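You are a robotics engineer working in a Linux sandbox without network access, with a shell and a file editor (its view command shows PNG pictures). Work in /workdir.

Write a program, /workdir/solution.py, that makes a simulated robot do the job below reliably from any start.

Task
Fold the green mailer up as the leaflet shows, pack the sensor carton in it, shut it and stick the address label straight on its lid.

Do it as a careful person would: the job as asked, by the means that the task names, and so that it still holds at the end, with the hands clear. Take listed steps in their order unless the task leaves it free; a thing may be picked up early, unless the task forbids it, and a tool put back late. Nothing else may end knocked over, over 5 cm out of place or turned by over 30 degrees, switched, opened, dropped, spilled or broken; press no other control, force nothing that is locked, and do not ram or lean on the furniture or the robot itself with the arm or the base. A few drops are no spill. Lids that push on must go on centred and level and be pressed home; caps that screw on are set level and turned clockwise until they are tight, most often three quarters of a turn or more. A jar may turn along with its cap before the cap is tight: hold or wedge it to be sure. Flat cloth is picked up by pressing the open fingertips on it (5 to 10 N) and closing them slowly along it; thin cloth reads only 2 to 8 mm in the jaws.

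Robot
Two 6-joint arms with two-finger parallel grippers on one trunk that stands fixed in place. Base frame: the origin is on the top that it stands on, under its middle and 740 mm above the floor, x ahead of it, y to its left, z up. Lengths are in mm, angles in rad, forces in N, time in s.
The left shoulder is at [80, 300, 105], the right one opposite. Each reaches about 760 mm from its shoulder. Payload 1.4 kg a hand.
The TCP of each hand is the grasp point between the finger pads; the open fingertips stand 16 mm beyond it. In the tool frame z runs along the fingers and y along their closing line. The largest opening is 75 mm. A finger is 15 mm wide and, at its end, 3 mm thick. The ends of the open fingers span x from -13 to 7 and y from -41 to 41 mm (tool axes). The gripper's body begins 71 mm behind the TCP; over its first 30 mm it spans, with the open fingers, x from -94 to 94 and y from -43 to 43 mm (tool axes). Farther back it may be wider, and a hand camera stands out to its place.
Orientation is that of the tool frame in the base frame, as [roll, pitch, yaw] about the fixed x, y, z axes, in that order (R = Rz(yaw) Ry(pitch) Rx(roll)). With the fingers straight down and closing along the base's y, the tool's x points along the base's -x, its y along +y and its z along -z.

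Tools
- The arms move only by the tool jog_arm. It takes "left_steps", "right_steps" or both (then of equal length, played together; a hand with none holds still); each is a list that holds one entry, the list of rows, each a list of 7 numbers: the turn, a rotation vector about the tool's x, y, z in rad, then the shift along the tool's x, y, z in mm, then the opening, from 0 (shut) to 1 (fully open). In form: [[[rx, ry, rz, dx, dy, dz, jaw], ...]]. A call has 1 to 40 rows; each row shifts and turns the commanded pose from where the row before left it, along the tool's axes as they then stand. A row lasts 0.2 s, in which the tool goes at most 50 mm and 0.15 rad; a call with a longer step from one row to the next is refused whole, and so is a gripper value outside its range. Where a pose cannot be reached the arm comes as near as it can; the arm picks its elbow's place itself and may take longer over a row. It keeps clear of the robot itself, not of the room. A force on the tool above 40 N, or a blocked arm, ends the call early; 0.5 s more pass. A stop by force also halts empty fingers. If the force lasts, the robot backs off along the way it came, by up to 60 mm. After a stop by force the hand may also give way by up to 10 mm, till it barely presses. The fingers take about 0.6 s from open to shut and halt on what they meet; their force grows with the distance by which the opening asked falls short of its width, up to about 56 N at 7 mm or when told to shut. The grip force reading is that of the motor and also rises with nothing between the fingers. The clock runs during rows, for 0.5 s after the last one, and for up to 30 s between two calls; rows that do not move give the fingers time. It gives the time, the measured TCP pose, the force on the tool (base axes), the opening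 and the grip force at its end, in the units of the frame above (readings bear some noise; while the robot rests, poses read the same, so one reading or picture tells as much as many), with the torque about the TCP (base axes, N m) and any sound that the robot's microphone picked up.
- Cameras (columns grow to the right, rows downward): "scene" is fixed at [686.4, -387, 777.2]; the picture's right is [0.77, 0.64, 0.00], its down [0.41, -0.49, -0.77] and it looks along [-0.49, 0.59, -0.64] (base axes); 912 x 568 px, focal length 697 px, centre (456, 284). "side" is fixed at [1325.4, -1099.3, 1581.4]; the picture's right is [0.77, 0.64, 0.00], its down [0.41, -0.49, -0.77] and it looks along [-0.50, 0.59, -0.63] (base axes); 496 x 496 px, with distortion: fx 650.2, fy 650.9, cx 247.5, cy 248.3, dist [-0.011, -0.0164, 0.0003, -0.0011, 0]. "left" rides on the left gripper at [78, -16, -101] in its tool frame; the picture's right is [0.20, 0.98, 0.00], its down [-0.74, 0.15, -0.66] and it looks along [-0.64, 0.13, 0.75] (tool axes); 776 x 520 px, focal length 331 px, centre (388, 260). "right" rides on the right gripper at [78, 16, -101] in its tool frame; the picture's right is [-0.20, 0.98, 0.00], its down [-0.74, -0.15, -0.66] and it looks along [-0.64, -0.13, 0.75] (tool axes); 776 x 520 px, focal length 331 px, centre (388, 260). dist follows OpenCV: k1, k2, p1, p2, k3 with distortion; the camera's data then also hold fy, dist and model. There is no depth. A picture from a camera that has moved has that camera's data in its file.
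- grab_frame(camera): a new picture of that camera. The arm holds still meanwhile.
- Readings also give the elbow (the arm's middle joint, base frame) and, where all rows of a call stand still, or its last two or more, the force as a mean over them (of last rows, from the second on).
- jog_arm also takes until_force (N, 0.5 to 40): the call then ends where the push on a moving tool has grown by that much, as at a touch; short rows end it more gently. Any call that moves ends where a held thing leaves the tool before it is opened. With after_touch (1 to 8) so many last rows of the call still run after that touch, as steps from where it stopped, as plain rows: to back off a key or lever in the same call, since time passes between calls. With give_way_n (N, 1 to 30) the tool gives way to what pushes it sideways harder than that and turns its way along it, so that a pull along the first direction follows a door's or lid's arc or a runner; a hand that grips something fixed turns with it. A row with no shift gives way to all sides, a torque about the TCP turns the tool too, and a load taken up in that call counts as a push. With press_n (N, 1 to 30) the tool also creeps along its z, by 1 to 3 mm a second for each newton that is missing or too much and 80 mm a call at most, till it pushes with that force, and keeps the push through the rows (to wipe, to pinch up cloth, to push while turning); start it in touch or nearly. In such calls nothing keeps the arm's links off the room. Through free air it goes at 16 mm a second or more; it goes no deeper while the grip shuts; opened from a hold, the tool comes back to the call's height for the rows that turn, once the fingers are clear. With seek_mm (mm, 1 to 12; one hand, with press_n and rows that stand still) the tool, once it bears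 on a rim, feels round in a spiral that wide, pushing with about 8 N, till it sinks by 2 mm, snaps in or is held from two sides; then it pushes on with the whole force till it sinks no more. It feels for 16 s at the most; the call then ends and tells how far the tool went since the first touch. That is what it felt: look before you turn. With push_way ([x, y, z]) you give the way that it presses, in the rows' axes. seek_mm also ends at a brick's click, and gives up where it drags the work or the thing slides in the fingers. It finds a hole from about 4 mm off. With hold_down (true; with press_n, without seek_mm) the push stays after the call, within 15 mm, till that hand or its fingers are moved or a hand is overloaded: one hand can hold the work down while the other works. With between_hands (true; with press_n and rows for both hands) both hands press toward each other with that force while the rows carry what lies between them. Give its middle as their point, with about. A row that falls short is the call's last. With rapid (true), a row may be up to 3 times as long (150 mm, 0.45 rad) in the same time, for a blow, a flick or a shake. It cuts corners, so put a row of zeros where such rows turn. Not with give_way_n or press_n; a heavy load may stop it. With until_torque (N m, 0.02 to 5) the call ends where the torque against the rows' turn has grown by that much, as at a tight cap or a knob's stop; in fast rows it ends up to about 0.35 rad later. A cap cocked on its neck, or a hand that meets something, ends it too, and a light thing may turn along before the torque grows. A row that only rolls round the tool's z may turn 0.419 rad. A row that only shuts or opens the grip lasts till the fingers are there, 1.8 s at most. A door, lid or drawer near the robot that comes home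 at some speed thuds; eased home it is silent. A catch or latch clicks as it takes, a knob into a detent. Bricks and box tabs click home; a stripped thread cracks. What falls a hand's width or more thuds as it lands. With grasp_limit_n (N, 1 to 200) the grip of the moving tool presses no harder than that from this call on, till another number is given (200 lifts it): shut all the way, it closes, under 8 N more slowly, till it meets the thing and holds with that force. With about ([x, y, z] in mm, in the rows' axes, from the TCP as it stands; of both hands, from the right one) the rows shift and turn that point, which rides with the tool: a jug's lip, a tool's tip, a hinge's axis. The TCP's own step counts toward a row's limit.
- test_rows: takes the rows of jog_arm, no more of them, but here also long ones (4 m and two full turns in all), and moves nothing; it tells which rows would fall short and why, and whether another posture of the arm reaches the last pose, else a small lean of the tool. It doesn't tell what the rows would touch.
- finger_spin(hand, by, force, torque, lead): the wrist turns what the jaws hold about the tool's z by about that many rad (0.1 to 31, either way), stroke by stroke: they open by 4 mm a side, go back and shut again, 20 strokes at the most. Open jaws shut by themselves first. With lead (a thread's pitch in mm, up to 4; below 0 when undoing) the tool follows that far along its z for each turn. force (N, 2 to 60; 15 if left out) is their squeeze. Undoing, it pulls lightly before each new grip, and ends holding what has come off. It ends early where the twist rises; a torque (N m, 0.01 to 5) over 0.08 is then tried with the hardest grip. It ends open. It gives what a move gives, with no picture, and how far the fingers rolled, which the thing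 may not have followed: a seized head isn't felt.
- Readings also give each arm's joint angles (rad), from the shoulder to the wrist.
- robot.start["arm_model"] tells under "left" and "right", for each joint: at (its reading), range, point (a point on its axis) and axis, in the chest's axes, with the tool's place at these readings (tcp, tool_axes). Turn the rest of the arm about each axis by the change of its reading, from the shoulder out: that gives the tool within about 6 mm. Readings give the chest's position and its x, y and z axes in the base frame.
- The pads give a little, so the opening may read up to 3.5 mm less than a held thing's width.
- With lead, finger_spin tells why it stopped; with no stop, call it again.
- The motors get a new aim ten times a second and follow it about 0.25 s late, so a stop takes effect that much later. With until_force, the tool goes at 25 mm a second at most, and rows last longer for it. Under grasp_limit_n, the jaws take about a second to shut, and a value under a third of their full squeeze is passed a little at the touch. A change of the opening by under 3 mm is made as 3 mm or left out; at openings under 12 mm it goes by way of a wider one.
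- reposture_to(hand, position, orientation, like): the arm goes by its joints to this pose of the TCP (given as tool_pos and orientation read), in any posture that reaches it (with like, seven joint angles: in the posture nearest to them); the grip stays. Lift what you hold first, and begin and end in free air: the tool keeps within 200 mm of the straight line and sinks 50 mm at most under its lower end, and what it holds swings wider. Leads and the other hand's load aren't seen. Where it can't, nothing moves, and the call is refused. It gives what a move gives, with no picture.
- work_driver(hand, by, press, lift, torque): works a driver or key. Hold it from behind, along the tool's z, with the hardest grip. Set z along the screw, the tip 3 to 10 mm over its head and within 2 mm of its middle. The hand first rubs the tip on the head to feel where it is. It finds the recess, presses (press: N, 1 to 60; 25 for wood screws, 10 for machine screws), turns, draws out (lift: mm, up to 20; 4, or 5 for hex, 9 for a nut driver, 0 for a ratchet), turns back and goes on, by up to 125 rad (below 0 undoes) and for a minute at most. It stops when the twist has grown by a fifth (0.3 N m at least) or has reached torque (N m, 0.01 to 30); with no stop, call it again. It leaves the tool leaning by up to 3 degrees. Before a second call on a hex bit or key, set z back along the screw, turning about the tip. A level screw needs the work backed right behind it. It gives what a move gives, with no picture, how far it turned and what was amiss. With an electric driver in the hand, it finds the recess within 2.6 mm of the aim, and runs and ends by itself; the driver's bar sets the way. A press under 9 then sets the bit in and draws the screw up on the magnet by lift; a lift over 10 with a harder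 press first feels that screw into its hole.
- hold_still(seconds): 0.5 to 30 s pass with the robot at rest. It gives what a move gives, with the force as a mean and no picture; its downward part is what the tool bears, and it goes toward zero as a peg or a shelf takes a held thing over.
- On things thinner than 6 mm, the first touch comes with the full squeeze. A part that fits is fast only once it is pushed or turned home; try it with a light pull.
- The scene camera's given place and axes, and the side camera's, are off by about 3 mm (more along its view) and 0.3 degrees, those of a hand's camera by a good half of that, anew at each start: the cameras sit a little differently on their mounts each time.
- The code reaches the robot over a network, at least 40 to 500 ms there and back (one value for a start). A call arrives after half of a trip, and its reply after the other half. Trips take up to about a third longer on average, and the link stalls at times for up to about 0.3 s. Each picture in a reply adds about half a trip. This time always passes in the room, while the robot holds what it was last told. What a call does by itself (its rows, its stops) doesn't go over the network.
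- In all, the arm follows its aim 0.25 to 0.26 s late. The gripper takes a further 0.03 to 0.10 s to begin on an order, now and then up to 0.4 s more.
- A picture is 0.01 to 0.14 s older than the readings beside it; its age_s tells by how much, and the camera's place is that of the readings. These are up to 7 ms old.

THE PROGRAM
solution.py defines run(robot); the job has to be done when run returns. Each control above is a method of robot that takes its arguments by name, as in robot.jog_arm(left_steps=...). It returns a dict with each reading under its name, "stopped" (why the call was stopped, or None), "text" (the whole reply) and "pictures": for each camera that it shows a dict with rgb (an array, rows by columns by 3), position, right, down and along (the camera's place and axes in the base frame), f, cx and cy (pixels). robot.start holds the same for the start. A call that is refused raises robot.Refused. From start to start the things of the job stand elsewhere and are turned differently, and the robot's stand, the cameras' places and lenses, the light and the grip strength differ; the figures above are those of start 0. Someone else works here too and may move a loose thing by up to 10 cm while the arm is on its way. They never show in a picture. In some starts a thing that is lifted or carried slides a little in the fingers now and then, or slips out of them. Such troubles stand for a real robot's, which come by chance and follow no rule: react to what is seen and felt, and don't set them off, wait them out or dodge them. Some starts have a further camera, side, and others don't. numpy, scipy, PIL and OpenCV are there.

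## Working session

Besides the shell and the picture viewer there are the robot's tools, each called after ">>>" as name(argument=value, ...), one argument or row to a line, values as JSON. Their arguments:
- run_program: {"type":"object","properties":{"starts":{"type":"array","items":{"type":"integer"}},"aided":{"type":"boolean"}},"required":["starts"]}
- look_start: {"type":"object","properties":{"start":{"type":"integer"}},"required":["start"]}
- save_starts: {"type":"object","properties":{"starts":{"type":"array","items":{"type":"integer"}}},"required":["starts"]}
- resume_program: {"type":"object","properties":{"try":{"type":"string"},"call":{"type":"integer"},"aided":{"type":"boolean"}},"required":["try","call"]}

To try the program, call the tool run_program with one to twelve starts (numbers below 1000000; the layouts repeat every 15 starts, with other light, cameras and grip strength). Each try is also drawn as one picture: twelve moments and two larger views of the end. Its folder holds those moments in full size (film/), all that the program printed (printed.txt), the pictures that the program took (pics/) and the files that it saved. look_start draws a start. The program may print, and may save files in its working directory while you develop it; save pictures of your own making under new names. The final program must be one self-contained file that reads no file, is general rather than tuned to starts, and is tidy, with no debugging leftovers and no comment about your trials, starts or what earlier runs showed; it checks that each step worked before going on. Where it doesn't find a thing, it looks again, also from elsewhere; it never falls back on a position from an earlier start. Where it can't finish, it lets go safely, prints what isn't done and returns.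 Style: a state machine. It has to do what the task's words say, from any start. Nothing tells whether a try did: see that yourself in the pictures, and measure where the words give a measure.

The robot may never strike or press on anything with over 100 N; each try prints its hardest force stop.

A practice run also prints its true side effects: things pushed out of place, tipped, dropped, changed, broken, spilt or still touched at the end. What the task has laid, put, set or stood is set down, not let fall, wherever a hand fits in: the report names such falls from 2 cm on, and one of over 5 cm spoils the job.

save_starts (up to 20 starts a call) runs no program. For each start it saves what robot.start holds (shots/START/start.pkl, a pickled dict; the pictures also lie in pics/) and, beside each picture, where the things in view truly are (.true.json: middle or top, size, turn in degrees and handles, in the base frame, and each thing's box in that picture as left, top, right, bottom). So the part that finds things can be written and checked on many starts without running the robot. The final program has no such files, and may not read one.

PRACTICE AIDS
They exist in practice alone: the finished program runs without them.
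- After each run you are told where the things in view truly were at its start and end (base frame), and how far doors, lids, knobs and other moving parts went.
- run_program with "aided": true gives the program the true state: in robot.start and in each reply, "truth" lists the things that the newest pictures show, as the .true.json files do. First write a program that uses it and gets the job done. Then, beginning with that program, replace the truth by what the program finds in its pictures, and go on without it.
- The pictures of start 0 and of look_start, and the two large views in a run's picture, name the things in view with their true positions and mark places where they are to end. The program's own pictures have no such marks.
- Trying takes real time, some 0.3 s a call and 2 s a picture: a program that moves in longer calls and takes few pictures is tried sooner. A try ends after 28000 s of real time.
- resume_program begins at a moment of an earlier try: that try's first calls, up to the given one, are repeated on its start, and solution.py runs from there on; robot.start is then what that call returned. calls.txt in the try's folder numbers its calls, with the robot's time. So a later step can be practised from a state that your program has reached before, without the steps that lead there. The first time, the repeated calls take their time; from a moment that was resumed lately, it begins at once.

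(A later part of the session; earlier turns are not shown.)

```bash
cd /workdir; for f in exp h dj dry prim mont; do echo "#### $f"; cat dev/$f.py; done; ls runs
```

```text
#### exp
from dj import *
from d_fold import *
CK=('028_start1','rolled')
def run(robot):
    c,p=begin(robot,ck=CK,cls=J)
    try: go(c,p)
    finally: p.save()
def go(c,p):
    t=c.tracker
    side=-1; hand=LEFT; hold=(27,10,13,-1)
    st=c.roll_step(side,hold,90,82,34,90,26,0); c.move(hand,[st]*2,8); c.trim(hand,st); c.trace('at',hand)
    c.set_gap(hand,0,grasp_limit_n=200); c.trace('shut',hand); c.view(hand)
    c.set_gap(hand,0,grasp_limit_n=16); c.trace('eased',hand); a=c.aim[hand]
    for k in range(4):
        c.bear(hand,-8*Z); c.trace('down %d'%k,hand)
    c.view(hand)
    c.play({hand:[(a,0)]},5); c.trace('back',hand); c.set_gap(hand,30); c.trace('open',hand); c.view(hand)
#### h
"""development harness: logging proxy, checkpoints, truth"""
import sys,os,pickle,glob,json,time
sys.path.insert(0,'/workdir/src')
from c_motion import *
np.set_printoptions(precision=1,suppress=True,linewidth=200)
TN={'front wall':'front','back wall':'back','lid':'lid','tuck flap':'tuck'}
for s_,w in ((1,'right'),(-1,'left')):
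    TN.update({w+' front ear':('front ear',s_),w+' back ear':('back ear',s_),w+' outer wall':('outer',s_),w+' wall top':('top',s_),w+' inner wall':('inner',s_),w+' wing':('wing',s_)})
def ab(n): return n[:2].upper() if isinstance(n,str) else ''.join(w[0] for w in n[0].split())+'+-'[n[1]<0]
class Proxy:
    def __init__(s,robot,model=None,calls=0):
        s.robot=robot; s.start=dict(robot.start); s.calls=calls; s.log=[]; s.truth={}; s.Refused=getattr(robot,'Refused',Exception); s.r=s.start; s.dry=getattr(robot,'dry',False) is True; s.tag=''
        if model: s.start['arm_model']=model
        s.note(s.start)
    def note(s,r):
        for t in r.get('truth') or []: s.truth[t['name'].replace('green mailer','').strip()]=t
    def __getattr__(s,n):
        def f(**a):
            r=getattr(s.robot,n)(**a); s.calls+=1; s.note(r)
            if n=='grab_frame': s.log.append(dict(tag=s.tag,cam=a['camera'],pic=r['pictures'][a['camera']],r={k:v for k,v in s.r.items() if k not in('pictures','text')},truth=list(s.truth.values()),call=s.calls))
            elif n!='test_rows':
                s.r=r; x=[l for l in r['text'].split('\n') if l and not l.startswith(('t:','left_','right_','chest','left joints','right joints'))]
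                if x or r['stopped']: print('  TEXT',s.calls,r['stopped'],[l[:160] for l in x if l!=r['stopped']])
            return r
        return f
    def save(s):
        if not s.dry: pickle.dump(s.log,open('log.pkl','wb'))
    def angles(s): return {TN[n]:t['now'] for n,t in s.truth.items() if n in TN}
    def base(s): t=s.truth['']; return vec(t['centre'][0],t['centre'][1],(t['yaw']-90+180)%360-180)
    def ang(s,*tag):
        print(*tag,' '.join(f"{ab(n)}={a:.0f}" for n,a in s.angles().items() if abs(a)>1.5),'|',s.base(),s.truth['']['tilt'],'c%d'%s.calls,flush=True)
def adopt(c):
    """put the truth into the tracker"""
    p=c.robot; t=c.tracker
    if p.dry and getattr(c,'adopted',0): return
    c.adopted=1; b=p.base(); d=b-t['base']; d[2]=(d[2]+180)%360-180
    if abs(d[2])>90: b[2]+=180; d[2]=(d[2]+360)%360-180
    if np.abs(d).max()>1.5: t.reset('base',b,[1,1,.6])
    for n,a in p.angles().items(): t.reset(n,a,1 if abs(a)>1 else .2)
def see(c,*cams,tag=''):
    c.robot.tag=tag
    for cam in cams:
        v=c.view(cam)
        if not c.robot.dry: m=sum(c.tracker.update(v,3).values()); c.robot.log[-1]['tracker']=(c.tracker.x.copy(),c.tracker.P.copy()); print('  see',cam[0],m,end='')
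    print()
def checkpoint(c,name):
    p=c.robot
    if p.dry: return
    d={k:v for k,v in c.__dict__.items() if k not in('robot','readings','arms','tracker')}
    pickle.dump(dict(d=d,x=c.tracker.x,P=c.tracker.P,calls=p.calls,model=p.start['arm_model'],truth=p.truth,r={k:v for k,v in c.readings.items() if k!='pictures'}),open(f'ck_{name}.pkl','wb')); print('CHECKPOINT',name,p.calls)
def begin(robot,ck=None,start=None,calls=0,cls=None):
    cls=cls or Cell
    if ck:
        k=pickle.load(open(glob.glob('/workdir/runs/%s*/ck_%s.pkl'%ck)[0],'rb'))
        if getattr(robot,'dry',0) is True: robot.load(k['r'],k['model'],k['d']['aim'])
        p=Proxy(robot,k['model'],k['calls']); p.truth={**k['truth'],**({} if p.dry else p.truth)}; p.start={**k['r'],**p.start}; p.r=p.start
        c=cls(p); c.__dict__.update(k['d']); c.tracker.x,c.tracker.P=k['x'],k['P']; return c,p
    p=Proxy(robot,pickle.load(open(f'/workdir/shots/{start%15}/start.pkl','rb'))['arm_model'] if start is not None else None,calls); return cls(p),p
def show(c,h,tag='',pt=TIP):
    T=inv(c.tracker.base())@c.pose(h); print(' ',tag,h[0],apply(T,pt),'z',T[:3,2].round(2).tolist(),'F',vec(*c.readings[h+'_contact_force']),'gap',c.gap(h),'grip',c.readings[h+'_gripper_force'])
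#### dj
from h import *
import d_fold
def block(lo,hi,step=12):
    g=cuboid(*[np.linspace(a,b,int((b-a)/step)+2) for a,b in zip(lo,hi)])
    return g[(np.isclose(g,lo)|np.isclose(g,hi))[:,:2].any(1)|np.isclose(g[:,2],hi[2])]
class Dev:
    verbose=True; cheat=True
    def trace(s,tag,h=None,d=None):
        if d is not None: tag+=' '+''.join(str(d).replace('np.float64','').replace('array','').replace('.,',',').split())[:70]
        if h: T=inv(s.tracker.base())@s.pose(h); print(f"  {tag} {h[0]} {apply(T,TIP)} F{vec(*s.readings[h+'_contact_force']).round()} gap {s.gap(h):.1f}/{s.readings[h+'_gripper_force']:.0f}",end=' ')
        else: print(' ',tag,end=' ')
        if s.robot.dry: print()
        else: s.robot.ang()
    def look(s,*cams):
        p=s.robot
        if p.dry: return {n:vec(30,30) for n in PANELS}
        k=len(p.log); before=(s.tracker.x.copy(),s.tracker.P.copy()); m=super().look(*cams); p.log[k]['before']=before
        if s.verbose:
            e={n:s.tracker.angle(n)-a for n,a in p.angles().items()}; d=s.tracker['base']-p.base(); d[2]=(d[2]+180)%360-180
            print('   look',k,''.join(c[0] for c in cams),sum(m.values()).astype(int),'err',d,*[f'{ab(n)}{x:+.0f}' for n,x in e.items() if abs(x)>1.8],*[f'[{ab(n)}={s.tracker.angle(n):.0f}]' for n in CREASES if n not in e and abs(s.tracker.angle(n))>2])
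            if s.cheat and (np.abs(d).max()>7 or max(map(abs,e.values()))>6): print('   ADOPT'); s.tracker.x,s.tracker.P=before; adopt(s); d_fold.Folder.look(s,*cams)
        return m
    def aims(s,hand,steps):
        if s.robot.dry: steps=[Step(t.pose,t.gap) for t in steps]
        return super().aims(hand,steps)
    def choose(s,what,steps_of,options):
        try: return super().choose(what,steps_of,options)
        except Failed:
            import prim; prim.explain(s,steps_of,options); raise
    def truth_things(s):
        t=s.robot.truth; a,b=t['sensor carton'],t['address label']
        s.things['carton']=apply(frame(vec(*a['centre'])*(1,1,0),rot(Z,a['yaw']-90)),block((-58,-28,0),(58,28,32)))
        s.things['dispenser']=apply(frame(vec(*b['centre'])*(1,1,0),rot(Z,b['yaw']-90)),block((-98,-57,0),(20,57,75)))
class J(Dev,d_fold.Folder): pass
#### dry
"""python3 dry.py [run prefix|sN] : runs exp.run on a kinematic stand-in"""
from h import *
import mont,io,contextlib
class Fake:
    dry=True
    def __init__(s,st,r={},truth=None):
        s.st=st; s.truth=truth; s.load({**st,**r},st['arm_model'])
    def load(s,r,model,aim=None):
        s.start={**r,'arm_model':model,'truth':s.truth}; s.r=dict(s.start); s.k={h:Arm(s.start,h) for h in HANDS}; s.T=dict(aim) if aim else {h:read_pose(s.r,h) for h in HANDS}; s.rows=0
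    def test_rows(s,**a): return {'text':''}
    def hold_still(s,**a): return dict(s.r,text='',stopped=None)
    def jog_arm(s,**a):
        s.r=dict(s.r,text='',stopped=None,truth=None); s.rows+=3+max(len(v[0]) for k,v in a.items() if 'steps' in k)
        for h in HANDS:
            q=read_joints(s.r,h)
            for r in a.get(h+'_steps',[[]])[0]:
                assert np.linalg.norm(r[:3])<.15 and np.linalg.norm(r[3:6])<50
                s.T[h]=s.T[h]@frame(r[3:6],rotv(r[:3])); q1=s.k[h].solve(s.T[h]); m=s.k[h].margin(q1); q=q if q1 is None else q1; s.r[h+'_finger_gap']=max(2.4,75*r[6])
                if m<-.03: print('  DRY short',h,q.round(2).tolist())
            s.r[h+'_tool_pos']=s.T[h][:3,3]; s.r[h+'_orientation']=Rotation.from_matrix(s.T[h][:3,:3]).as_euler('xyz'); s.r[h+'_joint angles']=np.insert(q,2,0)
        return s.r
    def grab_frame(s,camera): return {'pictures':{camera:s.st['pictures'][camera]}}
def fake(a):
    if a.startswith('s'):
        n=int(a[1:]); r={}; truth=json.load(open(glob.glob(f'/workdir/shots/{n}/pics/*scene*.true.json')[0]))
    else: l=mont.load(a)[-1]; r,truth=l['r'],l['truth']; n=int(glob.glob(f'/workdir/runs/{a}*')[0].split('start')[1])%15
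    return Fake(pickle.load(open(f'/workdir/shots/{n}/start.pkl','rb')),r,truth['things'] if isinstance(truth,dict) else truth)
if __name__=='__main__':
    import exp
    f=fake(sys.argv[1] if len(sys.argv)>1 else 's8'); t0=time.time(); exp.run(f); print('dry ok, robot s',f.rows*.2,'cpu',round(time.time()-t0,1))
#### prim
"""offline feasibility: a cell with a made-up state"""
from dj import *
from d_fold import *
import dry,io,contextlib
def cell(edge,place,folds,start=8,cls=J):
    c,p=begin(dry.fake(f's{start}'),cls=cls); c.truth_things(); c.table_edge=edge; t=c.tracker
    for h in HANDS: t.reset((h,'flex'),0,1e-6)
    t.reset('base',place,1)
    for n,a in folds.items(): t.reset(n,a,1)
    for h in HANDS:
        c.aim[h]=PARKING[h]; r=p.robot.r; p.robot.T[h]=PARKING[h]; r[h+'_joint angles']=np.insert(c.parking[h],2,0); r[h+'_tool_pos']=PARKING[h][:3,3]; r[h+'_orientation']=Rotation.from_matrix(PARKING[h][:3,:3]).as_euler('xyz')
    c.readings=p.robot.r
    return c
class Stop(Exception): pass
def fmt(d): return str(d).replace('np.float64','').replace(' ','')
def setq(c,h,step):
    r=c.robot.robot.r; c.aim[h]=step.pose; c.robot.robot.T[h]=step.pose; r[h+'_joint angles']=np.insert(c.planned_joints(h,step),2,0); r[h+'_tool_pos']=step.pose[:3,3]; r[h+'_orientation']=Rotation.from_matrix(step.pose[:3,:3]).as_euler('xyz'); r[h+'_finger_gap']=3; c.readings=r
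class Probe(J):
    out=''; detail=False
    def approach(s,what,steps_of,options):
        r=s.ranked(steps_of,options,1)
        hold=what.startswith(('take','hold'))
        if s.detail and not(hold and r): explain(s,steps_of,options)
        s.out+=' '.join(f'{s.rate(h,steps_of(*d),-99):.0f} {h[0]} {fmt(d)[:s.width]}' for _,h,d in r) or '--'
        if hold and r:
            _,h,d=r[0]; st=list(steps_of(*d))[-1]; setq(s,h,st); s.holding[h]=lambda:0; s.out+=' || '
            if what.startswith('take'): B=st.frames['base']; s.tracker['base'][:]=(*B[:2,3],np.degrees(np.arctan2(B[1,0],B[0,0]))); s.tracker.reset('front',89,1); raise Held()
            return h,d
        raise Stop()
    def move(s,*a,**k): pass
    def trace(s,*a): pass
    def take(s,*a):
        try: J.take(s,*a)
        except Held: pass
class Held(Exception): pass
def probe(edge,place,folds,f,start=8,detail=False,width=50):
    c=cell(edge,place,folds,start,Probe); t0=time.time(); c.detail=detail; c.width=width
    try: f(c)
    except Stop: pass
    except Failed as e: c.out+=str(e)
    return f'{c.out} [{time.time()-t0:.1f}s]'
PN=['tipA','tipB','rootA','rootB','rail','motor','stalk','cam']
def why(c,hand,step):
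    q=c.planned_joints(hand,step)
    if q is None: return -99,'far'
    arm=c.arms[hand]; mm=np.minimum(q-arm.limits[:,0],arm.limits[:,1]-q); res=[(np.degrees(mm.min())-3,'j%d'%mm.argmin())]
    tool,pts,_=c.tracker.true_chain(hand,q); fr=step.frames or c.tracker.frames(); ob=Obstacles(c,hand,step.frames,skip=step.touch)
    for pn,part in list(zip(PN,arm.hand_parts(step.gap)))[2:]:
        res.append((ob.over_table(apply(tool,part.cloud))+2,pn+'/table'))
        for n,P in PANELS.items():
            if n not in step.touch: res.append((part.distance(apply(inv(tool)@fr[n],P.cloud))+.5,pn+'/'+ab(n)))
        for n,cl in c.things.items():
            if n not in step.touch: res.append((part.distance(apply(inv(tool),cl))+.5,pn+'/'+n))
    for i,l in enumerate(arm.links(pts)[1:]): res.append((min(capsule_distance(ob.cloud,*l),ob.over_table(l[1])-l[2])+2,'link%d'%(i+1)))
    res.append((ob.clearances(q,step.gap)[2]-4.9,'robot'))
    o=opposite(hand)
    if o in c.holding:
        To=c.tracker.true_chain(o,c.joints(o))[0]
        for pn,part in zip(PN,arm.hand_parts(step.gap)):
            for on,op in zip(PN,c.arms[o].hand_parts(c.gap(o))): res.append((part.distance(apply(inv(tool)@To,op.cloud))-5,pn+'/o.'+on))
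    return min(res)
def explain(c,steps_of,options,n=4):
    out=[]
    for b,h,d in options:
        st=list(steps_of(*d)); out.append((min(c.rate(h,[s],-40) for s in st),h,d,st))
    for r,h,d,st in sorted(out,key=lambda o:-o[0])[:n]: print('    ',h[0],''.join(fmt(d).split())[:40],' '.join('%.0f:%s'%w if w[0]<12 else '.' for w in (why(c,h,s) for s in st)))
#### mont
import sys,pickle,cv2,numpy as np,glob
def mont(ims,cols,w,out,tags=None):
    T=[]
    for i,im in enumerate(ims):
        h=int(w*520/776); s=min(w/im.shape[1],h/im.shape[0]); t=np.zeros((h,w,3),np.uint8)
        r=cv2.resize(im,None,fx=s,fy=s,interpolation=cv2.INTER_AREA if s<1 else cv2.INTER_CUBIC); t[:r.shape[0],:r.shape[1]]=r[:h,:w]
        cv2.putText(t,str(tags[i] if tags else i),(4,16),0,.55,(0,255,255),1,cv2.LINE_AA); T.append(t)
    while len(T)%cols: T.append(T[0]*0)
    cv2.imwrite(out,np.vstack([np.hstack(T[i:i+cols]) for i in range(0,len(T),cols)]))
def last(k=-1): return sorted(glob.glob('/workdir/runs/*'))[k]
def load(d=None):
    d=d or last()
    if not d.startswith('/'): d=glob.glob(f'/workdir/runs/{d}*')[0]
    return pickle.load(open(d+'/log.pkl','rb'))
if __name__=='__main__':
    a=sys.argv[1:]; L=load(a[0] if a and a[0]!='-' else None)
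    cols=int(a[1]) if len(a)>1 else 3; w=int(a[2]) if len(a)>2 else 500
    idx=eval(a[3]) if len(a)>3 else range(len(L))
    mont([np.ascontiguousarray(L[i]['pic']['rgb'][...,::-1]) for i in idx],cols,w,'/workdir/v/m.png',[f"{i} {L[i]['tag']}" for i in idx])
002_start0
003_start12
004_start7
005_start7
006_start10
007_start8
008_start10
008_start14
009_start8
010_start8
011_start8
012_start8
013_start8
014_start8
015_start8
016_start8
017_start8
018_start8
019_start8
020_start8
021_start1
021_start8
022_start1
022_start8
023_start1
023_start2
024_start1
025_start1
026_start1
027_start1
028_start1
029_start1
```

View /workdir/start0/pics/000_scene.png

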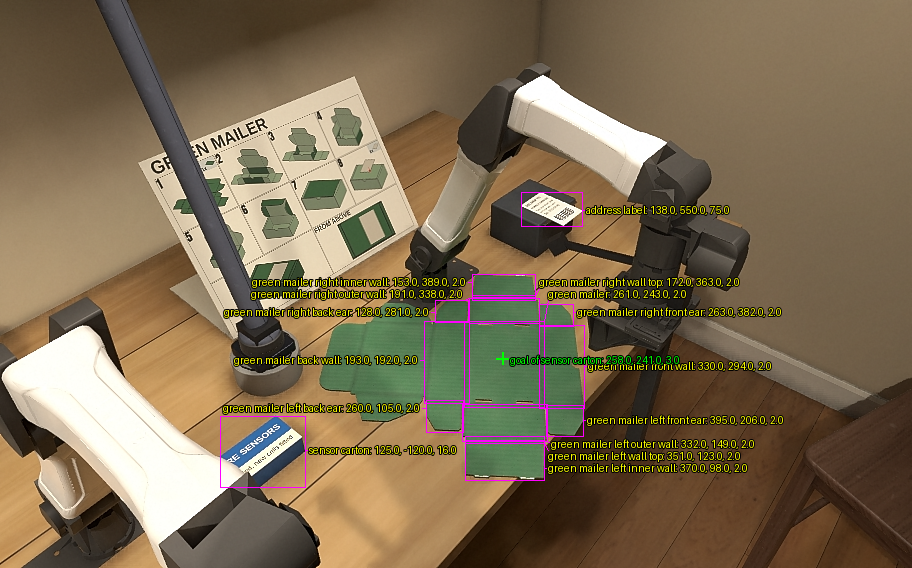

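```bash
cd /workdir; cat runs/028_start1/printed.txt | cut -c1-220; cat runs/029_start1/printed.txt | cut -c1-220; ls runs/02[3-8]*/ck_*; tail -5 runs/029_start1/calls.txt | cut -c1-200
```

```text
  start FR=83 fe+=68 fe-=82 o-=27 BA=68 be+=82 be-=82 | [ 324.  -55. -177.] 0 c199
   look 0 r [129 144] err [-0.1  0.1 -0.3]
  take the mailer (((97.5,38),44,-1),) r [65.1 39.8 74.6] F[1. 0. 1.] gap 17.1/0 FR=83 fe+=68 fe-=82 o-=27 BA=68 be+=82 be-=82 | [ 324.  -55. -177.] 0 c202
  around r [62.2 38.7 43.9] F[-0. -0.  1.] gap 17.1/0 FR=83 fe+=68 fe-=82 o-=27 BA=68 be+=82 be-=82 | [ 324.  -55. -177.] 0 c203
  gripped r [62.2 38.  43.2] F[ 0. -0.  0.] gap 2.5/60 FR=82 fe+=68 fe-=82 o-=27 BA=68 be+=82 be-=82 | [ 324.  -55. -177.] 0 c204
  holds r [60.8 39.8 40.5] F[ 0. -2. 18.] gap 2.5/59 FR=89 fe+=68 fe-=82 o-=26 BA=69 be+=82 be-=82 | [ 331.  -50. -180.] 0 c207
   look 1 s [169 193] err [-2.5  0.4 -0. ] FR+3
   look 2 l [ 94 106] err [-2.6 -0.4  0.1] FR+2
  around l [-103.8 -104.   116.1] F[ 1. -1. -0.] gap 22.0/0 FR=89 fe+=68 fe-=82 o-=26 BA=69 be+=82 be-=82 | [ 331.  -50. -180.] 0 c211
  gripped l [ -99. -104.  117.] F[2. 0. 1.] gap 2.2/58 FR=89 fe+=68 fe-=82 o-=26 BA=68 be+=82 be-=82 | [ 331.  -50. -180.] 0 c213
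  plumb l [ -71.1 -103.5  123.8] F[3. 1. 0.] gap 2.2/59 FR=90 fe+=68 fe-=82 o-=22 BA=85 be+=82 be-=82 LI=-8 | [ 331.  -50. -180.] 0 c214
  returned l [ -62.7 -104.2  124.6] F[3. 2. 0.] gap 2.2/59 FR=90 fe+=68 fe-=82 o-=21 BA=89 be+=82 be-=82 LI=-4 | [ 331.  -50. -180.] 1 c217
   look 3 sl [161 182] err [ 0.2  3.3 -0.2] o-+5 [w-=3]
  straight FR=89 fe+=68 fe-=82 o-=21 BA=82 be+=82 be-=82 | [ 331.  -50. -180.] 0 c220
   look 5 l [157 197] err [ 0.8  0.  -0.1] o-+5 [w-=3]
CHECKPOINT pre 222
  rolled l [ 25.9 -78.3  41.7] F[-2.  1.  2.] gap 30.1/1 FR=89 fe+=68 fe-=89 o-=88 t-=77 i-=59 BA=81 be+=82 be-=89 | [ 331.  -50. -180.] 0 c223
CHECKPOINT rolled 223
  at 38 l [ 25.  -77.7  20.4] F[ 2. -2.  2.] gap 24.8/1 FR=89 fe+=68 fe-=89 o-=89 t-=75 i-=86 BA=82 be+=82 be-=89 | [ 331.  -50. -180.] 0 c226
  shut l [ 25.4 -84.4  19.6] F[-0. -0.  3.] gap 8.4/59 FR=89 fe+=68 fe-=90 o-=90 t-=66 i-=114 BA=82 be+=82 be-=90 | [ 331.  -50. -180.] 0 c227
  wait l [ 25.4 -84.5  19.6] F[ 1. -1.  3.] gap 8.4/59 FR=89 fe+=68 fe-=90 o-=90 t-=66 i-=114 BA=82 be+=82 be-=90 | [ 331.  -50. -180.] 0 c228
  at 48 l [ 26.  -77.5  13.9] F[ 0. -2.  0.] gap 26.4/0 FR=89 fe+=68 fe-=89 o-=89 t-=63 i-=100 BA=82 be+=82 be-=89 | [ 331.  -50. -180.] 0 c232
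  shut l [ 26.9 -84.3  13.8] F[1. 1. 2.] gap 8.4/59 FR=89 fe+=68 fe-=90 o-=90 t-=68 i-=112 BA=82 be+=82 be-=90 | [ 331.  -50. -180.] 0 c233
  wait l [ 26.9 -84.3  13.7] F[0. 1. 1.] gap 8.4/60 FR=89 fe+=68 fe-=90 o-=90 t-=68 i-=112 BA=82 be+=82 be-=90 | [ 331.  -50. -180.] 0 c234
  up 6 l [ 27.  -84.3  14. ] F[ 0.  2. -2.] gap 8.4/59 FR=89 fe+=68 fe-=90 o-=90 t-=68 i-=112 BA=82 be+=82 be-=90 | [ 331.  -50. -180.] 0 c236
  up 12 l [ 27.2 -84.7  14.3] F[ 0.  2. -6.] gap 8.4/59 FR=89 fe+=68 fe-=90 o-=90 t-=68 i-=112 BA=82 be+=82 be-=90 | [ 331.  -50. -180.] 0 c237
  up -6 l [ 27.1 -84.2  13.4] F[0. 2. 6.] gap 8.4/59 FR=89 fe+=68 fe-=90 o-=90 t-=68 i-=112 BA=82 be+=82 be-=90 | [ 331.  -50. -180.] 0 c238
  open l [ 27.6 -80.4  13.8] F[1. 0. 1.] gap 30.4/1 FR=89 fe+=68 fe-=89 o-=89 t-=64 i-=101 BA=82 be+=82 be-=89 | [ 331.  -50. -180.] 0 c240
  at l [ 24.4 -79.2  24.6] F[ 1. -0.  0.] gap 24.5/1 FR=89 fe+=68 fe-=89 o-=89 t-=76 i-=84 BA=82 be+=82 be-=89 | [ 331.  -50. -180.] 0 c226
  shut l [ 24.  -86.4  23.4] F[ 0. -0.  2.] gap 8.4/60 FR=88 fe+=68 fe-=90 o-=90 t-=72 i-=108 BA=83 be+=82 be-=90 | [ 332.  -49. -180.] 0 c227
  eased l [ 24.1 -86.2  23.5] F[-0. -1.  3.] gap 9.0/20 FR=88 fe+=68 fe-=90 o-=90 t-=72 i-=108 BA=83 be+=82 be-=90 | [ 332.  -49. -180.] 0 c229
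  down 0 l [ 24.  -86.7  22.9] F[ 0. -1.  9.] gap 9.0/21 FR=88 fe+=68 fe-=90 o-=90 t-=72 i-=108 BA=83 be+=82 be-=90 | [ 332.  -49. -180.] 0 c230
  down 1 l [ 24.8 -86.4  22. ] F[ 0.  0. 17.] gap 9.0/20 FR=88 fe+=68 fe-=90 o-=90 t-=72 i-=108 BA=83 be+=82 be-=90 | [ 332.  -49. -180.] 0 c231
  down 2 l [ 24.3 -86.9  19.2] F[-1.  0. 21.] gap 9.3/18 FR=88 fe+=68 fe-=90 o-=90 t-=73 i-=107 BA=83 be+=82 be-=90 | [ 332.  -49. -180.] 0 c232
  TEXT 233 None ['heard: click, click']
  down 3 l [ 25.4 -86.7   5.3] F[-0.  1. 24.] gap 9.3/20 FR=88 fe+=68 fe-=90 o-=90 t-=80 i-=100 BA=83 be+=82 be-=90 | [ 332.  -49. -180.] 0 c233
  back l [ 24.4 -86.6   7.3] F[-0.  0. -1.] gap 9.0/17 FR=89 fe+=68 fe-=90 o-=90 t-=80 i-=100 BA=87 be+=82 be-=90 | [ 332.  -49. -180.] 0 c235
  open l [ 28.  -89.2  13.9] F[-0.  0. -0.] gap 30.1/0 FR=89 fe+=68 fe-=90 o-=90 t-=79 i-=100 BA=87 be+=82 be-=90 | [ 332.  -49. -180.] 0 c236
runs/023_start1/ck_cal.pkl
runs/023_start1/ck_drag.pkl
runs/023_start1/ck_front.pkl
runs/023_start1/ck_lift.pkl
runs/023_start2/ck_cal.pkl
runs/023_start2/ck_drag.pkl
runs/023_start2/ck_front.pkl
runs/023_start2/ck_lift.pkl
runs/024_start1/ck_back.pkl
runs/024_start1/ck_be+.pkl
runs/024_start1/ck_be-.pkl
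runs/024_start1/ck_fe+.pkl
runs/024_start1/ck_fe-.pkl
runs/024_start1/ck_raise.pkl
runs/026_start1/ck_back.pkl
runs/026_start1/ck_ears.pkl
runs/027_start1/ck_tip.pkl
runs/028_start1/ck_pre.pkl
runs/028_start1/ck_rolled.pkl
233 577.1 s jog_arm
234 577.5 s grab_frame
235 581.5 s jog_arm
236 582.9 s jog_arm
237 583.3 s grab_frame
```

```bash
cd /workdir; cat runs/027_start1/printed.txt | cut -c1-220; cat runs/026_start1/printed.txt | cut -c1-220
```

```text
  start FR=83 fe+=68 fe-=82 BA=68 be+=82 be-=82 | [ 324.  -55. -177.] 0 c188
   look 0 l [71 75] err [ 0.4 -0.6 -0.3]
  tip the mailer (((88.5,-55),0,1),) l [ 64.8 -59.4  73.3] F[ 1.  0. -1.] gap 17.1/0 FR=83 fe+=68 fe-=82 BA=68 be+=82 be-=82 | [ 324.  -55. -177.] 0 c191
  around l [ 60.7 -53.   38.1] F[ 0.  1. -0.] gap 17.1/0 FR=83 fe+=68 fe-=82 BA=68 be+=82 be-=82 | [ 324.  -55. -177.] 0 c192
  gripped l [ 59.8 -52.7  38. ] F[ 0. -1.  2.] gap 2.5/59 FR=82 fe+=68 fe-=82 BA=68 be+=82 be-=82 | [ 323.  -55. -177.] 0 c193
  tipped l [ 57.5 -94.1  50.6] F[-1.  0.  6.] gap 2.5/59 FR=88 fe+=68 fe-=85 o-=52 BA=68 be+=82 be-=82 | [ 322.  -21. -177.] 52 c194
  down l [ 56.6 -53.4  39. ] F[-2.  0.  0.] gap 2.5/59 FR=88 fe+=68 fe-=82 o-=27 BA=68 be+=82 be-=82 | [ 324.  -55. -177.] 1 c196
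   look 1 sl [214 259] err [ 0.2 -0.6 -0.3]
  tip FR=83 fe+=68 fe-=82 o-=27 BA=68 be+=82 be-=82 | [ 324.  -55. -177.] 0 c199
CHECKPOINT tip 199
   look 3 r [130 147] err [-0.1 -0.  -0.3]
  take the mailer (((97.5,38),44,-1),) r [65.1 40.  74.8] F[0. 0. 0.] gap 17.1/0 FR=83 fe+=68 fe-=82 o-=27 BA=68 be+=82 be-=82 | [ 324.  -55. -177.] 0 c202
  around r [61.5 38.4 44.4] F[-0.  0. -0.] gap 17.1/0 FR=83 fe+=68 fe-=82 o-=27 BA=68 be+=82 be-=82 | [ 324.  -55. -177.] 0 c203
  gripped r [61.2 38.6 44.3] F[ 0.  1. -1.] gap 2.5/59 FR=82 fe+=68 fe-=82 o-=27 BA=68 be+=82 be-=82 | [ 324.  -55. -177.] 0 c204
  holds r [60.3 41.8 40.1] F[-1. -1. 20.] gap 2.5/59 FR=89 fe+=68 fe-=82 o-=26 BA=68 be+=82 be-=82 | [ 332.  -52. -180.] 0 c207
   look 4 s [171 194] err [-2.2  1.  -0.3]
   look 5 l [ 95 107] err [-2.4  0.5 -0.2]
  around l [-103.6 -103.7  115.5] F[-0. -1. -0.] gap 22.0/0 FR=89 fe+=68 fe-=82 o-=26 BA=68 be+=82 be-=82 | [ 332.  -51. -180.] 0 c211
  gripped l [ -99.1 -104.8  117. ] F[ 3. -1.  1.] gap 2.2/59 FR=89 fe+=68 fe-=82 o-=26 BA=68 be+=82 be-=82 | [ 332.  -51. -180.] 0 c213
  plumb l [ -70.4 -103.9  123.1] F[4. 1. 2.] gap 2.2/60 FR=89 fe+=68 fe-=82 o-=23 BA=85 be+=82 be-=82 LI=-8 | [ 332.  -51. -180.] 0 c214
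  returned l [ -62.8 -104.4  123.8] F[2. 2. 0.] gap 2.2/59 FR=89 fe+=68 fe-=82 o-=22 BA=90 be+=82 be-=82 LI=-5 | [ 332.  -52. -180.] 0 c217
   look 6 sl [158 186] err [ 0.1  2.5 -0.7] o-+5 LI+5 [w-=4]
  straight FR=89 fe+=68 fe-=82 o-=22 BA=82 be+=82 be-=82 LI=-5 | [ 332.  -51. -180.] 0 c220
   look 8 l [158 199] err [ 0.8 -0.5 -0.4] o-+5 [w-=3]
  roll up a side ((32,10,12,-1),25) l [  29.3 -229.    30.6] F[-1.  0.  0.] gap 13.9/0 FR=89 fe+=68 fe-=82 o-=22 BA=82 be+=82 be-=82 | [ 332.  -51. -180.] 0 c222
  roll 0 l [  30.2 -226.1   27.2] F[ 2.  1. -2.] gap 13.9/0 FR=89 fe+=68 fe-=82 o-=22 BA=82 be+=82 be-=82 | [ 332.  -51. -180.] 0 c223
  roll 1 l [  29.9 -190.    30.2] F[ 1.  1. -0.] gap 13.9/0 FR=89 fe+=68 fe-=82 o-=24 BA=82 be+=82 be-=82 | [ 332.  -51. -180.] 0 c224
  roll 2 l [  31.9 -190.6   36.7] F[-1.  0.  0.] gap 13.9/0 FR=89 fe+=68 fe-=82 o-=27 BA=82 be+=82 be-=82 | [ 332.  -51. -180.] 0 c226
  roll 3 l [  31.7 -166.8   65.9] F[ 0.  1. -1.] gap 20.1/0 FR=89 fe+=68 fe-=85 o-=45 t-=3 i-=2 BA=82 be+=82 be-=82 | [ 332.  -51. -180.] 0 c227
  roll 4 l [  31.9 -131.4   77.7] F[ 0.  1. -2.] gap 45.0/0 FR=89 fe+=68 fe-=88 o-=68 t-=5 i-=4 BA=80 be+=82 be-=84 | [ 332.  -51. -180.] 0 c228
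  roll 5 l [ 33.2 -91.5  66.7] F[-1.  3.  0.] gap 65.7/0 FR=89 fe+=68 fe-=90 o-=90 t-=13 i-=10 BA=80 be+=82 be-=90 | [ 332.  -51. -180.] 0 c230
  roll 6 l [ 33.8 -82.8  60.2] F[-2.  3.  3.] gap 65.7/1 FR=89 fe+=68 fe-=90 o-=90 t-=45 i-=13 BA=80 be+=82 be-=90 | [ 332.  -51. -180.] 0 c231
  roll 7 l [ 33.6 -78.7  47.4] F[-1.  1.  3.] gap 55.8/0 FR=89 fe+=68 fe-=90 o-=90 t-=70 i-=24 BA=81 be+=82 be-=93 | [ 332.  -51. -180.] 0 c232
  roll 8 l [ 32.8 -75.1  43.4] F[-1.  2.  3.] gap 42.2/1 FR=89 fe+=68 fe-=90 o-=90 t-=83 i-=32 BA=83 be+=82 be-=96 | [ 332.  -51. -180.] 0 c234
  roll 9 l [ 32.  -77.   41.6] F[-1.  0.  3.] gap 29.8/1 FR=89 fe+=68 fe-=89 o-=89 t-=87 i-=47 BA=83 be+=82 be-=91 | [ 332.  -51. -180.] 0 c235
  roll 10 l [ 32.  -81.3  39.5] F[-1.  3.  2.] gap 18.0/3 FR=89 fe+=68 fe-=89 o-=89 t-=91 i-=69 BA=84 be+=82 be-=90 | [ 332.  -51. -180.] 0 c237
  shut l [ 31.8 -81.2  39.8] F[1. 2. 3.] gap 15.2/48 FR=89 fe+=68 fe-=90 o-=90 t-=85 i-=79 BA=84 be+=82 be-=90 | [ 332.  -51. -180.] 0 c238
   look 14 sl [ 56 123] err [ 1.  -0.3 -0.5] fe--4 o-+38 t-+40 i-+50 [w-=3]
   ADOPT
  rolled FR=89 fe+=68 fe-=86 o-=51 t-=50 i-=40 BA=82 be+=82 be-=83 | [ 332.  -51. -180.] 0 c244
  start FR=82 BA=38 | [ 326.   71. -180.] 0 c112
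   look 0 r [23 30] err [-3.2 -0.3 -0.5]
  fold the back wall (('wing',1),((-180,103),15,1),(1.4118104009532095),-12) r [-152.4  139.2   79.4] F[ 2. -0.  0.] gap 18.0/0 FR=82 BA=38 | [ 326.   71. -180.] 0 c115
  around r [-153.3  103.6   75.3] F[ 1. -1. -0.] gap 18.0/0 FR=82 BA=38 | [ 326.   71. -180.] 0 c116
  gripped r [-153.3  102.8   76.3] F[2. 0. 1.] gap 1.9/59 FR=82 BA=38 | [ 327.   71. -180.] 0 c117
  over r [ 44.8 101.7  82.6] F[-3. -3. 11.] gap 2.2/59 FR=82 BA=137 be+=-2 | [ 303.   75. -176.] 0 c118
  returned r [-59.8 103.9 121.6] F[-1. -0. -1.] gap 1.9/59 FR=82 BA=83 | [ 314.   72. -180.] 1 c120
   look 1 sr [ 92 212] err [ 0.2 -9.6  0.6] BA+4 [w+=-4]
   ADOPT
  back FR=82 BA=81 | [ 314.   72. -180.] 0 c125
CHECKPOINT back 125
   look 5 l [ 83 116] err [-0.4  0.   0.2] [w+=6]
  take the mailer (((97.5,-38),-44,1),) l [ 63.6 -37.   75.4] F[0. 1. 0.] gap 17.1/0 FR=82 BA=81 | [ 314.   72. -180.] 0 c128
  around l [ 60.6 -36.8  46.2] F[ 0. -1.  1.] gap 17.1/0 FR=82 BA=81 | [ 314.   72. -180.] 0 c129
  gripped l [ 60.4 -37.1  45.4] F[-2. -1.  1.] gap 2.5/59 FR=82 BA=80 | [ 315.   72. -180.] 0 c130
  holds l [ 57.8 -41.9  43.1] F[-0.  1. 17.] gap 2.5/59 FR=89 BA=79 | [ 332.   52. -180.] 0 c133
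   look 6 s [75 92] err [-0.1  0.2  0.3] [w+=6]
   look 7 r [59 82] err [0.1 0.5 0.2] [w+=7]
  fold an ear (147,(([0,25,50,68,72,82.]),([45,38,43,44,42,36.]),([-48,-73,-108,-133 r [-89.1 143.7  43. ] F[-0. -1.  0.] gap 0.0/18 FR=89 BA=79 | [ 332.   52. -180.] 0 c136
  swept r [-39.3  47.9  34.4] F[-0. -2.  1.] gap 0.0/20 FR=89 BA=70 be+=147 | [ 332.   52. -180.] 0 c137
  trimmed r [-33.   53.2  23.2] F[ 0.  0. -1.] gap 0.0/20 FR=89 BA=69 be+=142 | [ 332.   52. -180.] 0 c139
   look 8 sr [158 219] err [0.4 0.1 0.2] BA+11 be++6 [w+=7]
   ADOPT
  ear FR=89 BA=69 be+=82 | [ 332.   52. -180.] 0 c145
   look 12 r [160 171] err [0.1 0.  0.2]
  fold an ear (147,([[-5,-5,-5,-5,-5,-5.],[50,50,50,50,50,50.],[180,180,180,180,180, r [ 80.2 141.8  40.8] F[-1.  0. -1.] gap 0.0/20 FR=89 BA=69 be+=82 | [ 332.   52. -180.] 0 c147
  swept r [40.  50.3 18.7] F[ 1. -1.  1.] gap 0.0/20 FR=89 fe+=162 BA=69 be+=82 | [ 332.   52. -180.] 0 c148
  trimmed r [27.4 54.5 14.3] F[-2. -1. -1.] gap 0.0/20 FR=89 fe+=147 BA=69 be+=82 | [ 332.   52. -180.] 0 c150
   look 13 sr [292 318] err [ 0.2 -0.   0.3] fe++2
  ear FR=89 fe+=86 BA=69 be+=82 | [ 332.   52. -180.] 0 c154
   look 15 r [  0 145] err [ 6.2 -1.  -2.7] FR+7 fe++2
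   ADOPT
  take the mailer (((97.5,38),44,-1),) r [54.2 37.  75.1] F[ 0. -1.  1.] gap 17.1/0 FR=82 fe+=86 BA=71 be+=82 | [ 326.   53. -177.] 0 c159
  around r [64.4 39.3 44.4] F[ 0. -0.  0.] gap 20.1/0 FR=82 fe+=86 BA=71 be+=82 | [ 326.   53. -177.] 0 c160
  gripped r [59.1 38.6 41.3] F[-1. -0.  1.] gap 2.5/59 FR=89 fe+=86 BA=71 be+=82 | [ 321.   54. -177.] 0 c162
  holds r [61.8 40.7 38.1] F[-0.  1. 14.] gap 2.5/59 FR=89 fe+=86 BA=71 be+=82 | [ 328.  -49. -179.] 0 c164
   look 17 s [153 179] err [ 0.2 -0.9 -0.5]
   look 18 l [79 80] err [-0.  -1.4 -0.6]
  fold an ear (147,(([-10,15,40,58,62,72.]),([51,44,49,50,48,42.]),([-48,-73,-108,-1 l [ -97.7 -140.3   39.9] F[-1.  0. -0.] gap 0.0/45 FR=89 fe+=86 BA=71 be+=82 | [ 328.  -49. -179.] 0 c167
  swept l [-44.  -48.6  38. ] F[-1.  1.  0.] gap 0.0/46 FR=89 fe+=86 BA=68 be+=82 be-=148 | [ 328.  -49. -179.] 0 c168
  trimmed l [-37.6 -53.   27.1] F[ 1. -1.  0.] gap 0.0/46 FR=89 fe+=86 BA=68 be+=82 be-=143 | [ 328.  -50. -179.] 0 c170
   look 19 sl [ 96 291] err [2.  1.  0.1] BA+4
  ear FR=89 fe+=86 BA=68 be+=82 be-=83 | [ 328.  -50. -179.] 0 c174
   look 21 l [ 73 114] err [2.9 1.2 0.2] BA+4
  fold an ear (147,([[-20,-20,-20,-20,-20,-20.],[50,50,50,50,50,50.],[180,180,180,18 l [  83.6 -138.8   43.1] F[-2. -0. -0.] gap 0.0/45 FR=89 fe+=86 BA=68 be+=82 be-=83 | [ 328.  -50. -179.] 0 c176
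  swept l [ 38.3 -50.5  17.9] F[1. 0. 0.] gap 0.0/45 FR=89 fe+=86 fe-=156 BA=68 be+=82 be-=83 | [ 328.  -50. -179.] 0 c177
  trimmed l [ 28.7 -53.4  14.9] F[-0.  1. -1.] gap 0.0/45 FR=89 fe+=86 fe-=143 BA=68 be+=82 be-=83 | [ 328.  -50. -179.] 0 c179
   look 22 sl [ 78 253] err [3.6 7.2 0.2] fe-+6 BA+3
   ADOPT
  ear FR=89 fe+=86 fe-=82 BA=68 be+=82 be-=82 | [ 328.  -50. -179.] 0 c185
   look 26 s [  0 187] err [ 4.8  5.  -2.4] FR+6 fe++18
   ADOPT
  ears FR=83 fe+=68 fe-=82 BA=68 be+=82 be-=82 | [ 324.  -55. -177.] 0 c188
CHECKPOINT ears 188
   look 28 l [89 94] err [ 0.3  0.5 -0.3]
  fold the back wall (('wing',-1),((-180,-103),-30,-1),(0.04926221532397588),0) l [-101.6 -140.5  117.3] F[-0.  0. -1.] gap 17.1/0 FR=83 fe+=68 fe-=82 BA=68 be+=82 be-=82 | [ 324.  -55. -177.] 0 c191
  around l [-104.7 -104.1  115.1] F[ 1.  0. -0.] gap 17.1/0 FR=83 fe+=68 fe-=82 BA=68 be+=82 be-=82 | [ 324.  -55. -177.] 0 c192
  gripped l [-104.2 -103.7  115.1] F[1. 0. 0.] gap 2.2/59 FR=83 fe+=68 fe-=82 BA=68 be+=82 be-=82 | [ 325.  -56. -177.] 0 c193
  over l [ -69.3 -105.7  122.1] F[0. 0. 7.] gap 2.2/59 FR=83 fe+=68 fe-=82 BA=85 be+=82 be-=82 LI=2 | [ 328.  -55. -178.] 0 c194
Traceback (most recent call last):
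  File "solution.py", line 3, in run
    def run(robot): exp.run(robot)
                    ~~~~~~~^^^^^^^
  File "/workdir/dev/exp.py", line 6, in run
    try: go(c,p)
         ~~^^^^^
  File "/workdir/dev/exp.py", line 16, in go
    if t.angle('back')<80: c.fold_back(93,0); c.trace('straight'); checkpoint(c,'straight')
                           ~~~~~~~~~~~^^^^^^
  File "/workdir/src/d_fold.py", line 375, in fold_back
    self.wait(hold)
    ~~~~~~~~~^^^^^^
  File "/workdir/src/c_motion.py", line 271, in wait
    self.readings = self.robot.hold_still(seconds=seconds)
                    ~~~~~~~~~~~~~~~~~~~~~^^^^^^^^^^^^^^^^^
  File "/workdir/dev/h.py", line 19, in f
    r=getattr(s.robot,n)(**a); s.calls+=1; s.note(r)
Refused: 0 is not a number from 0.5 to 30
```

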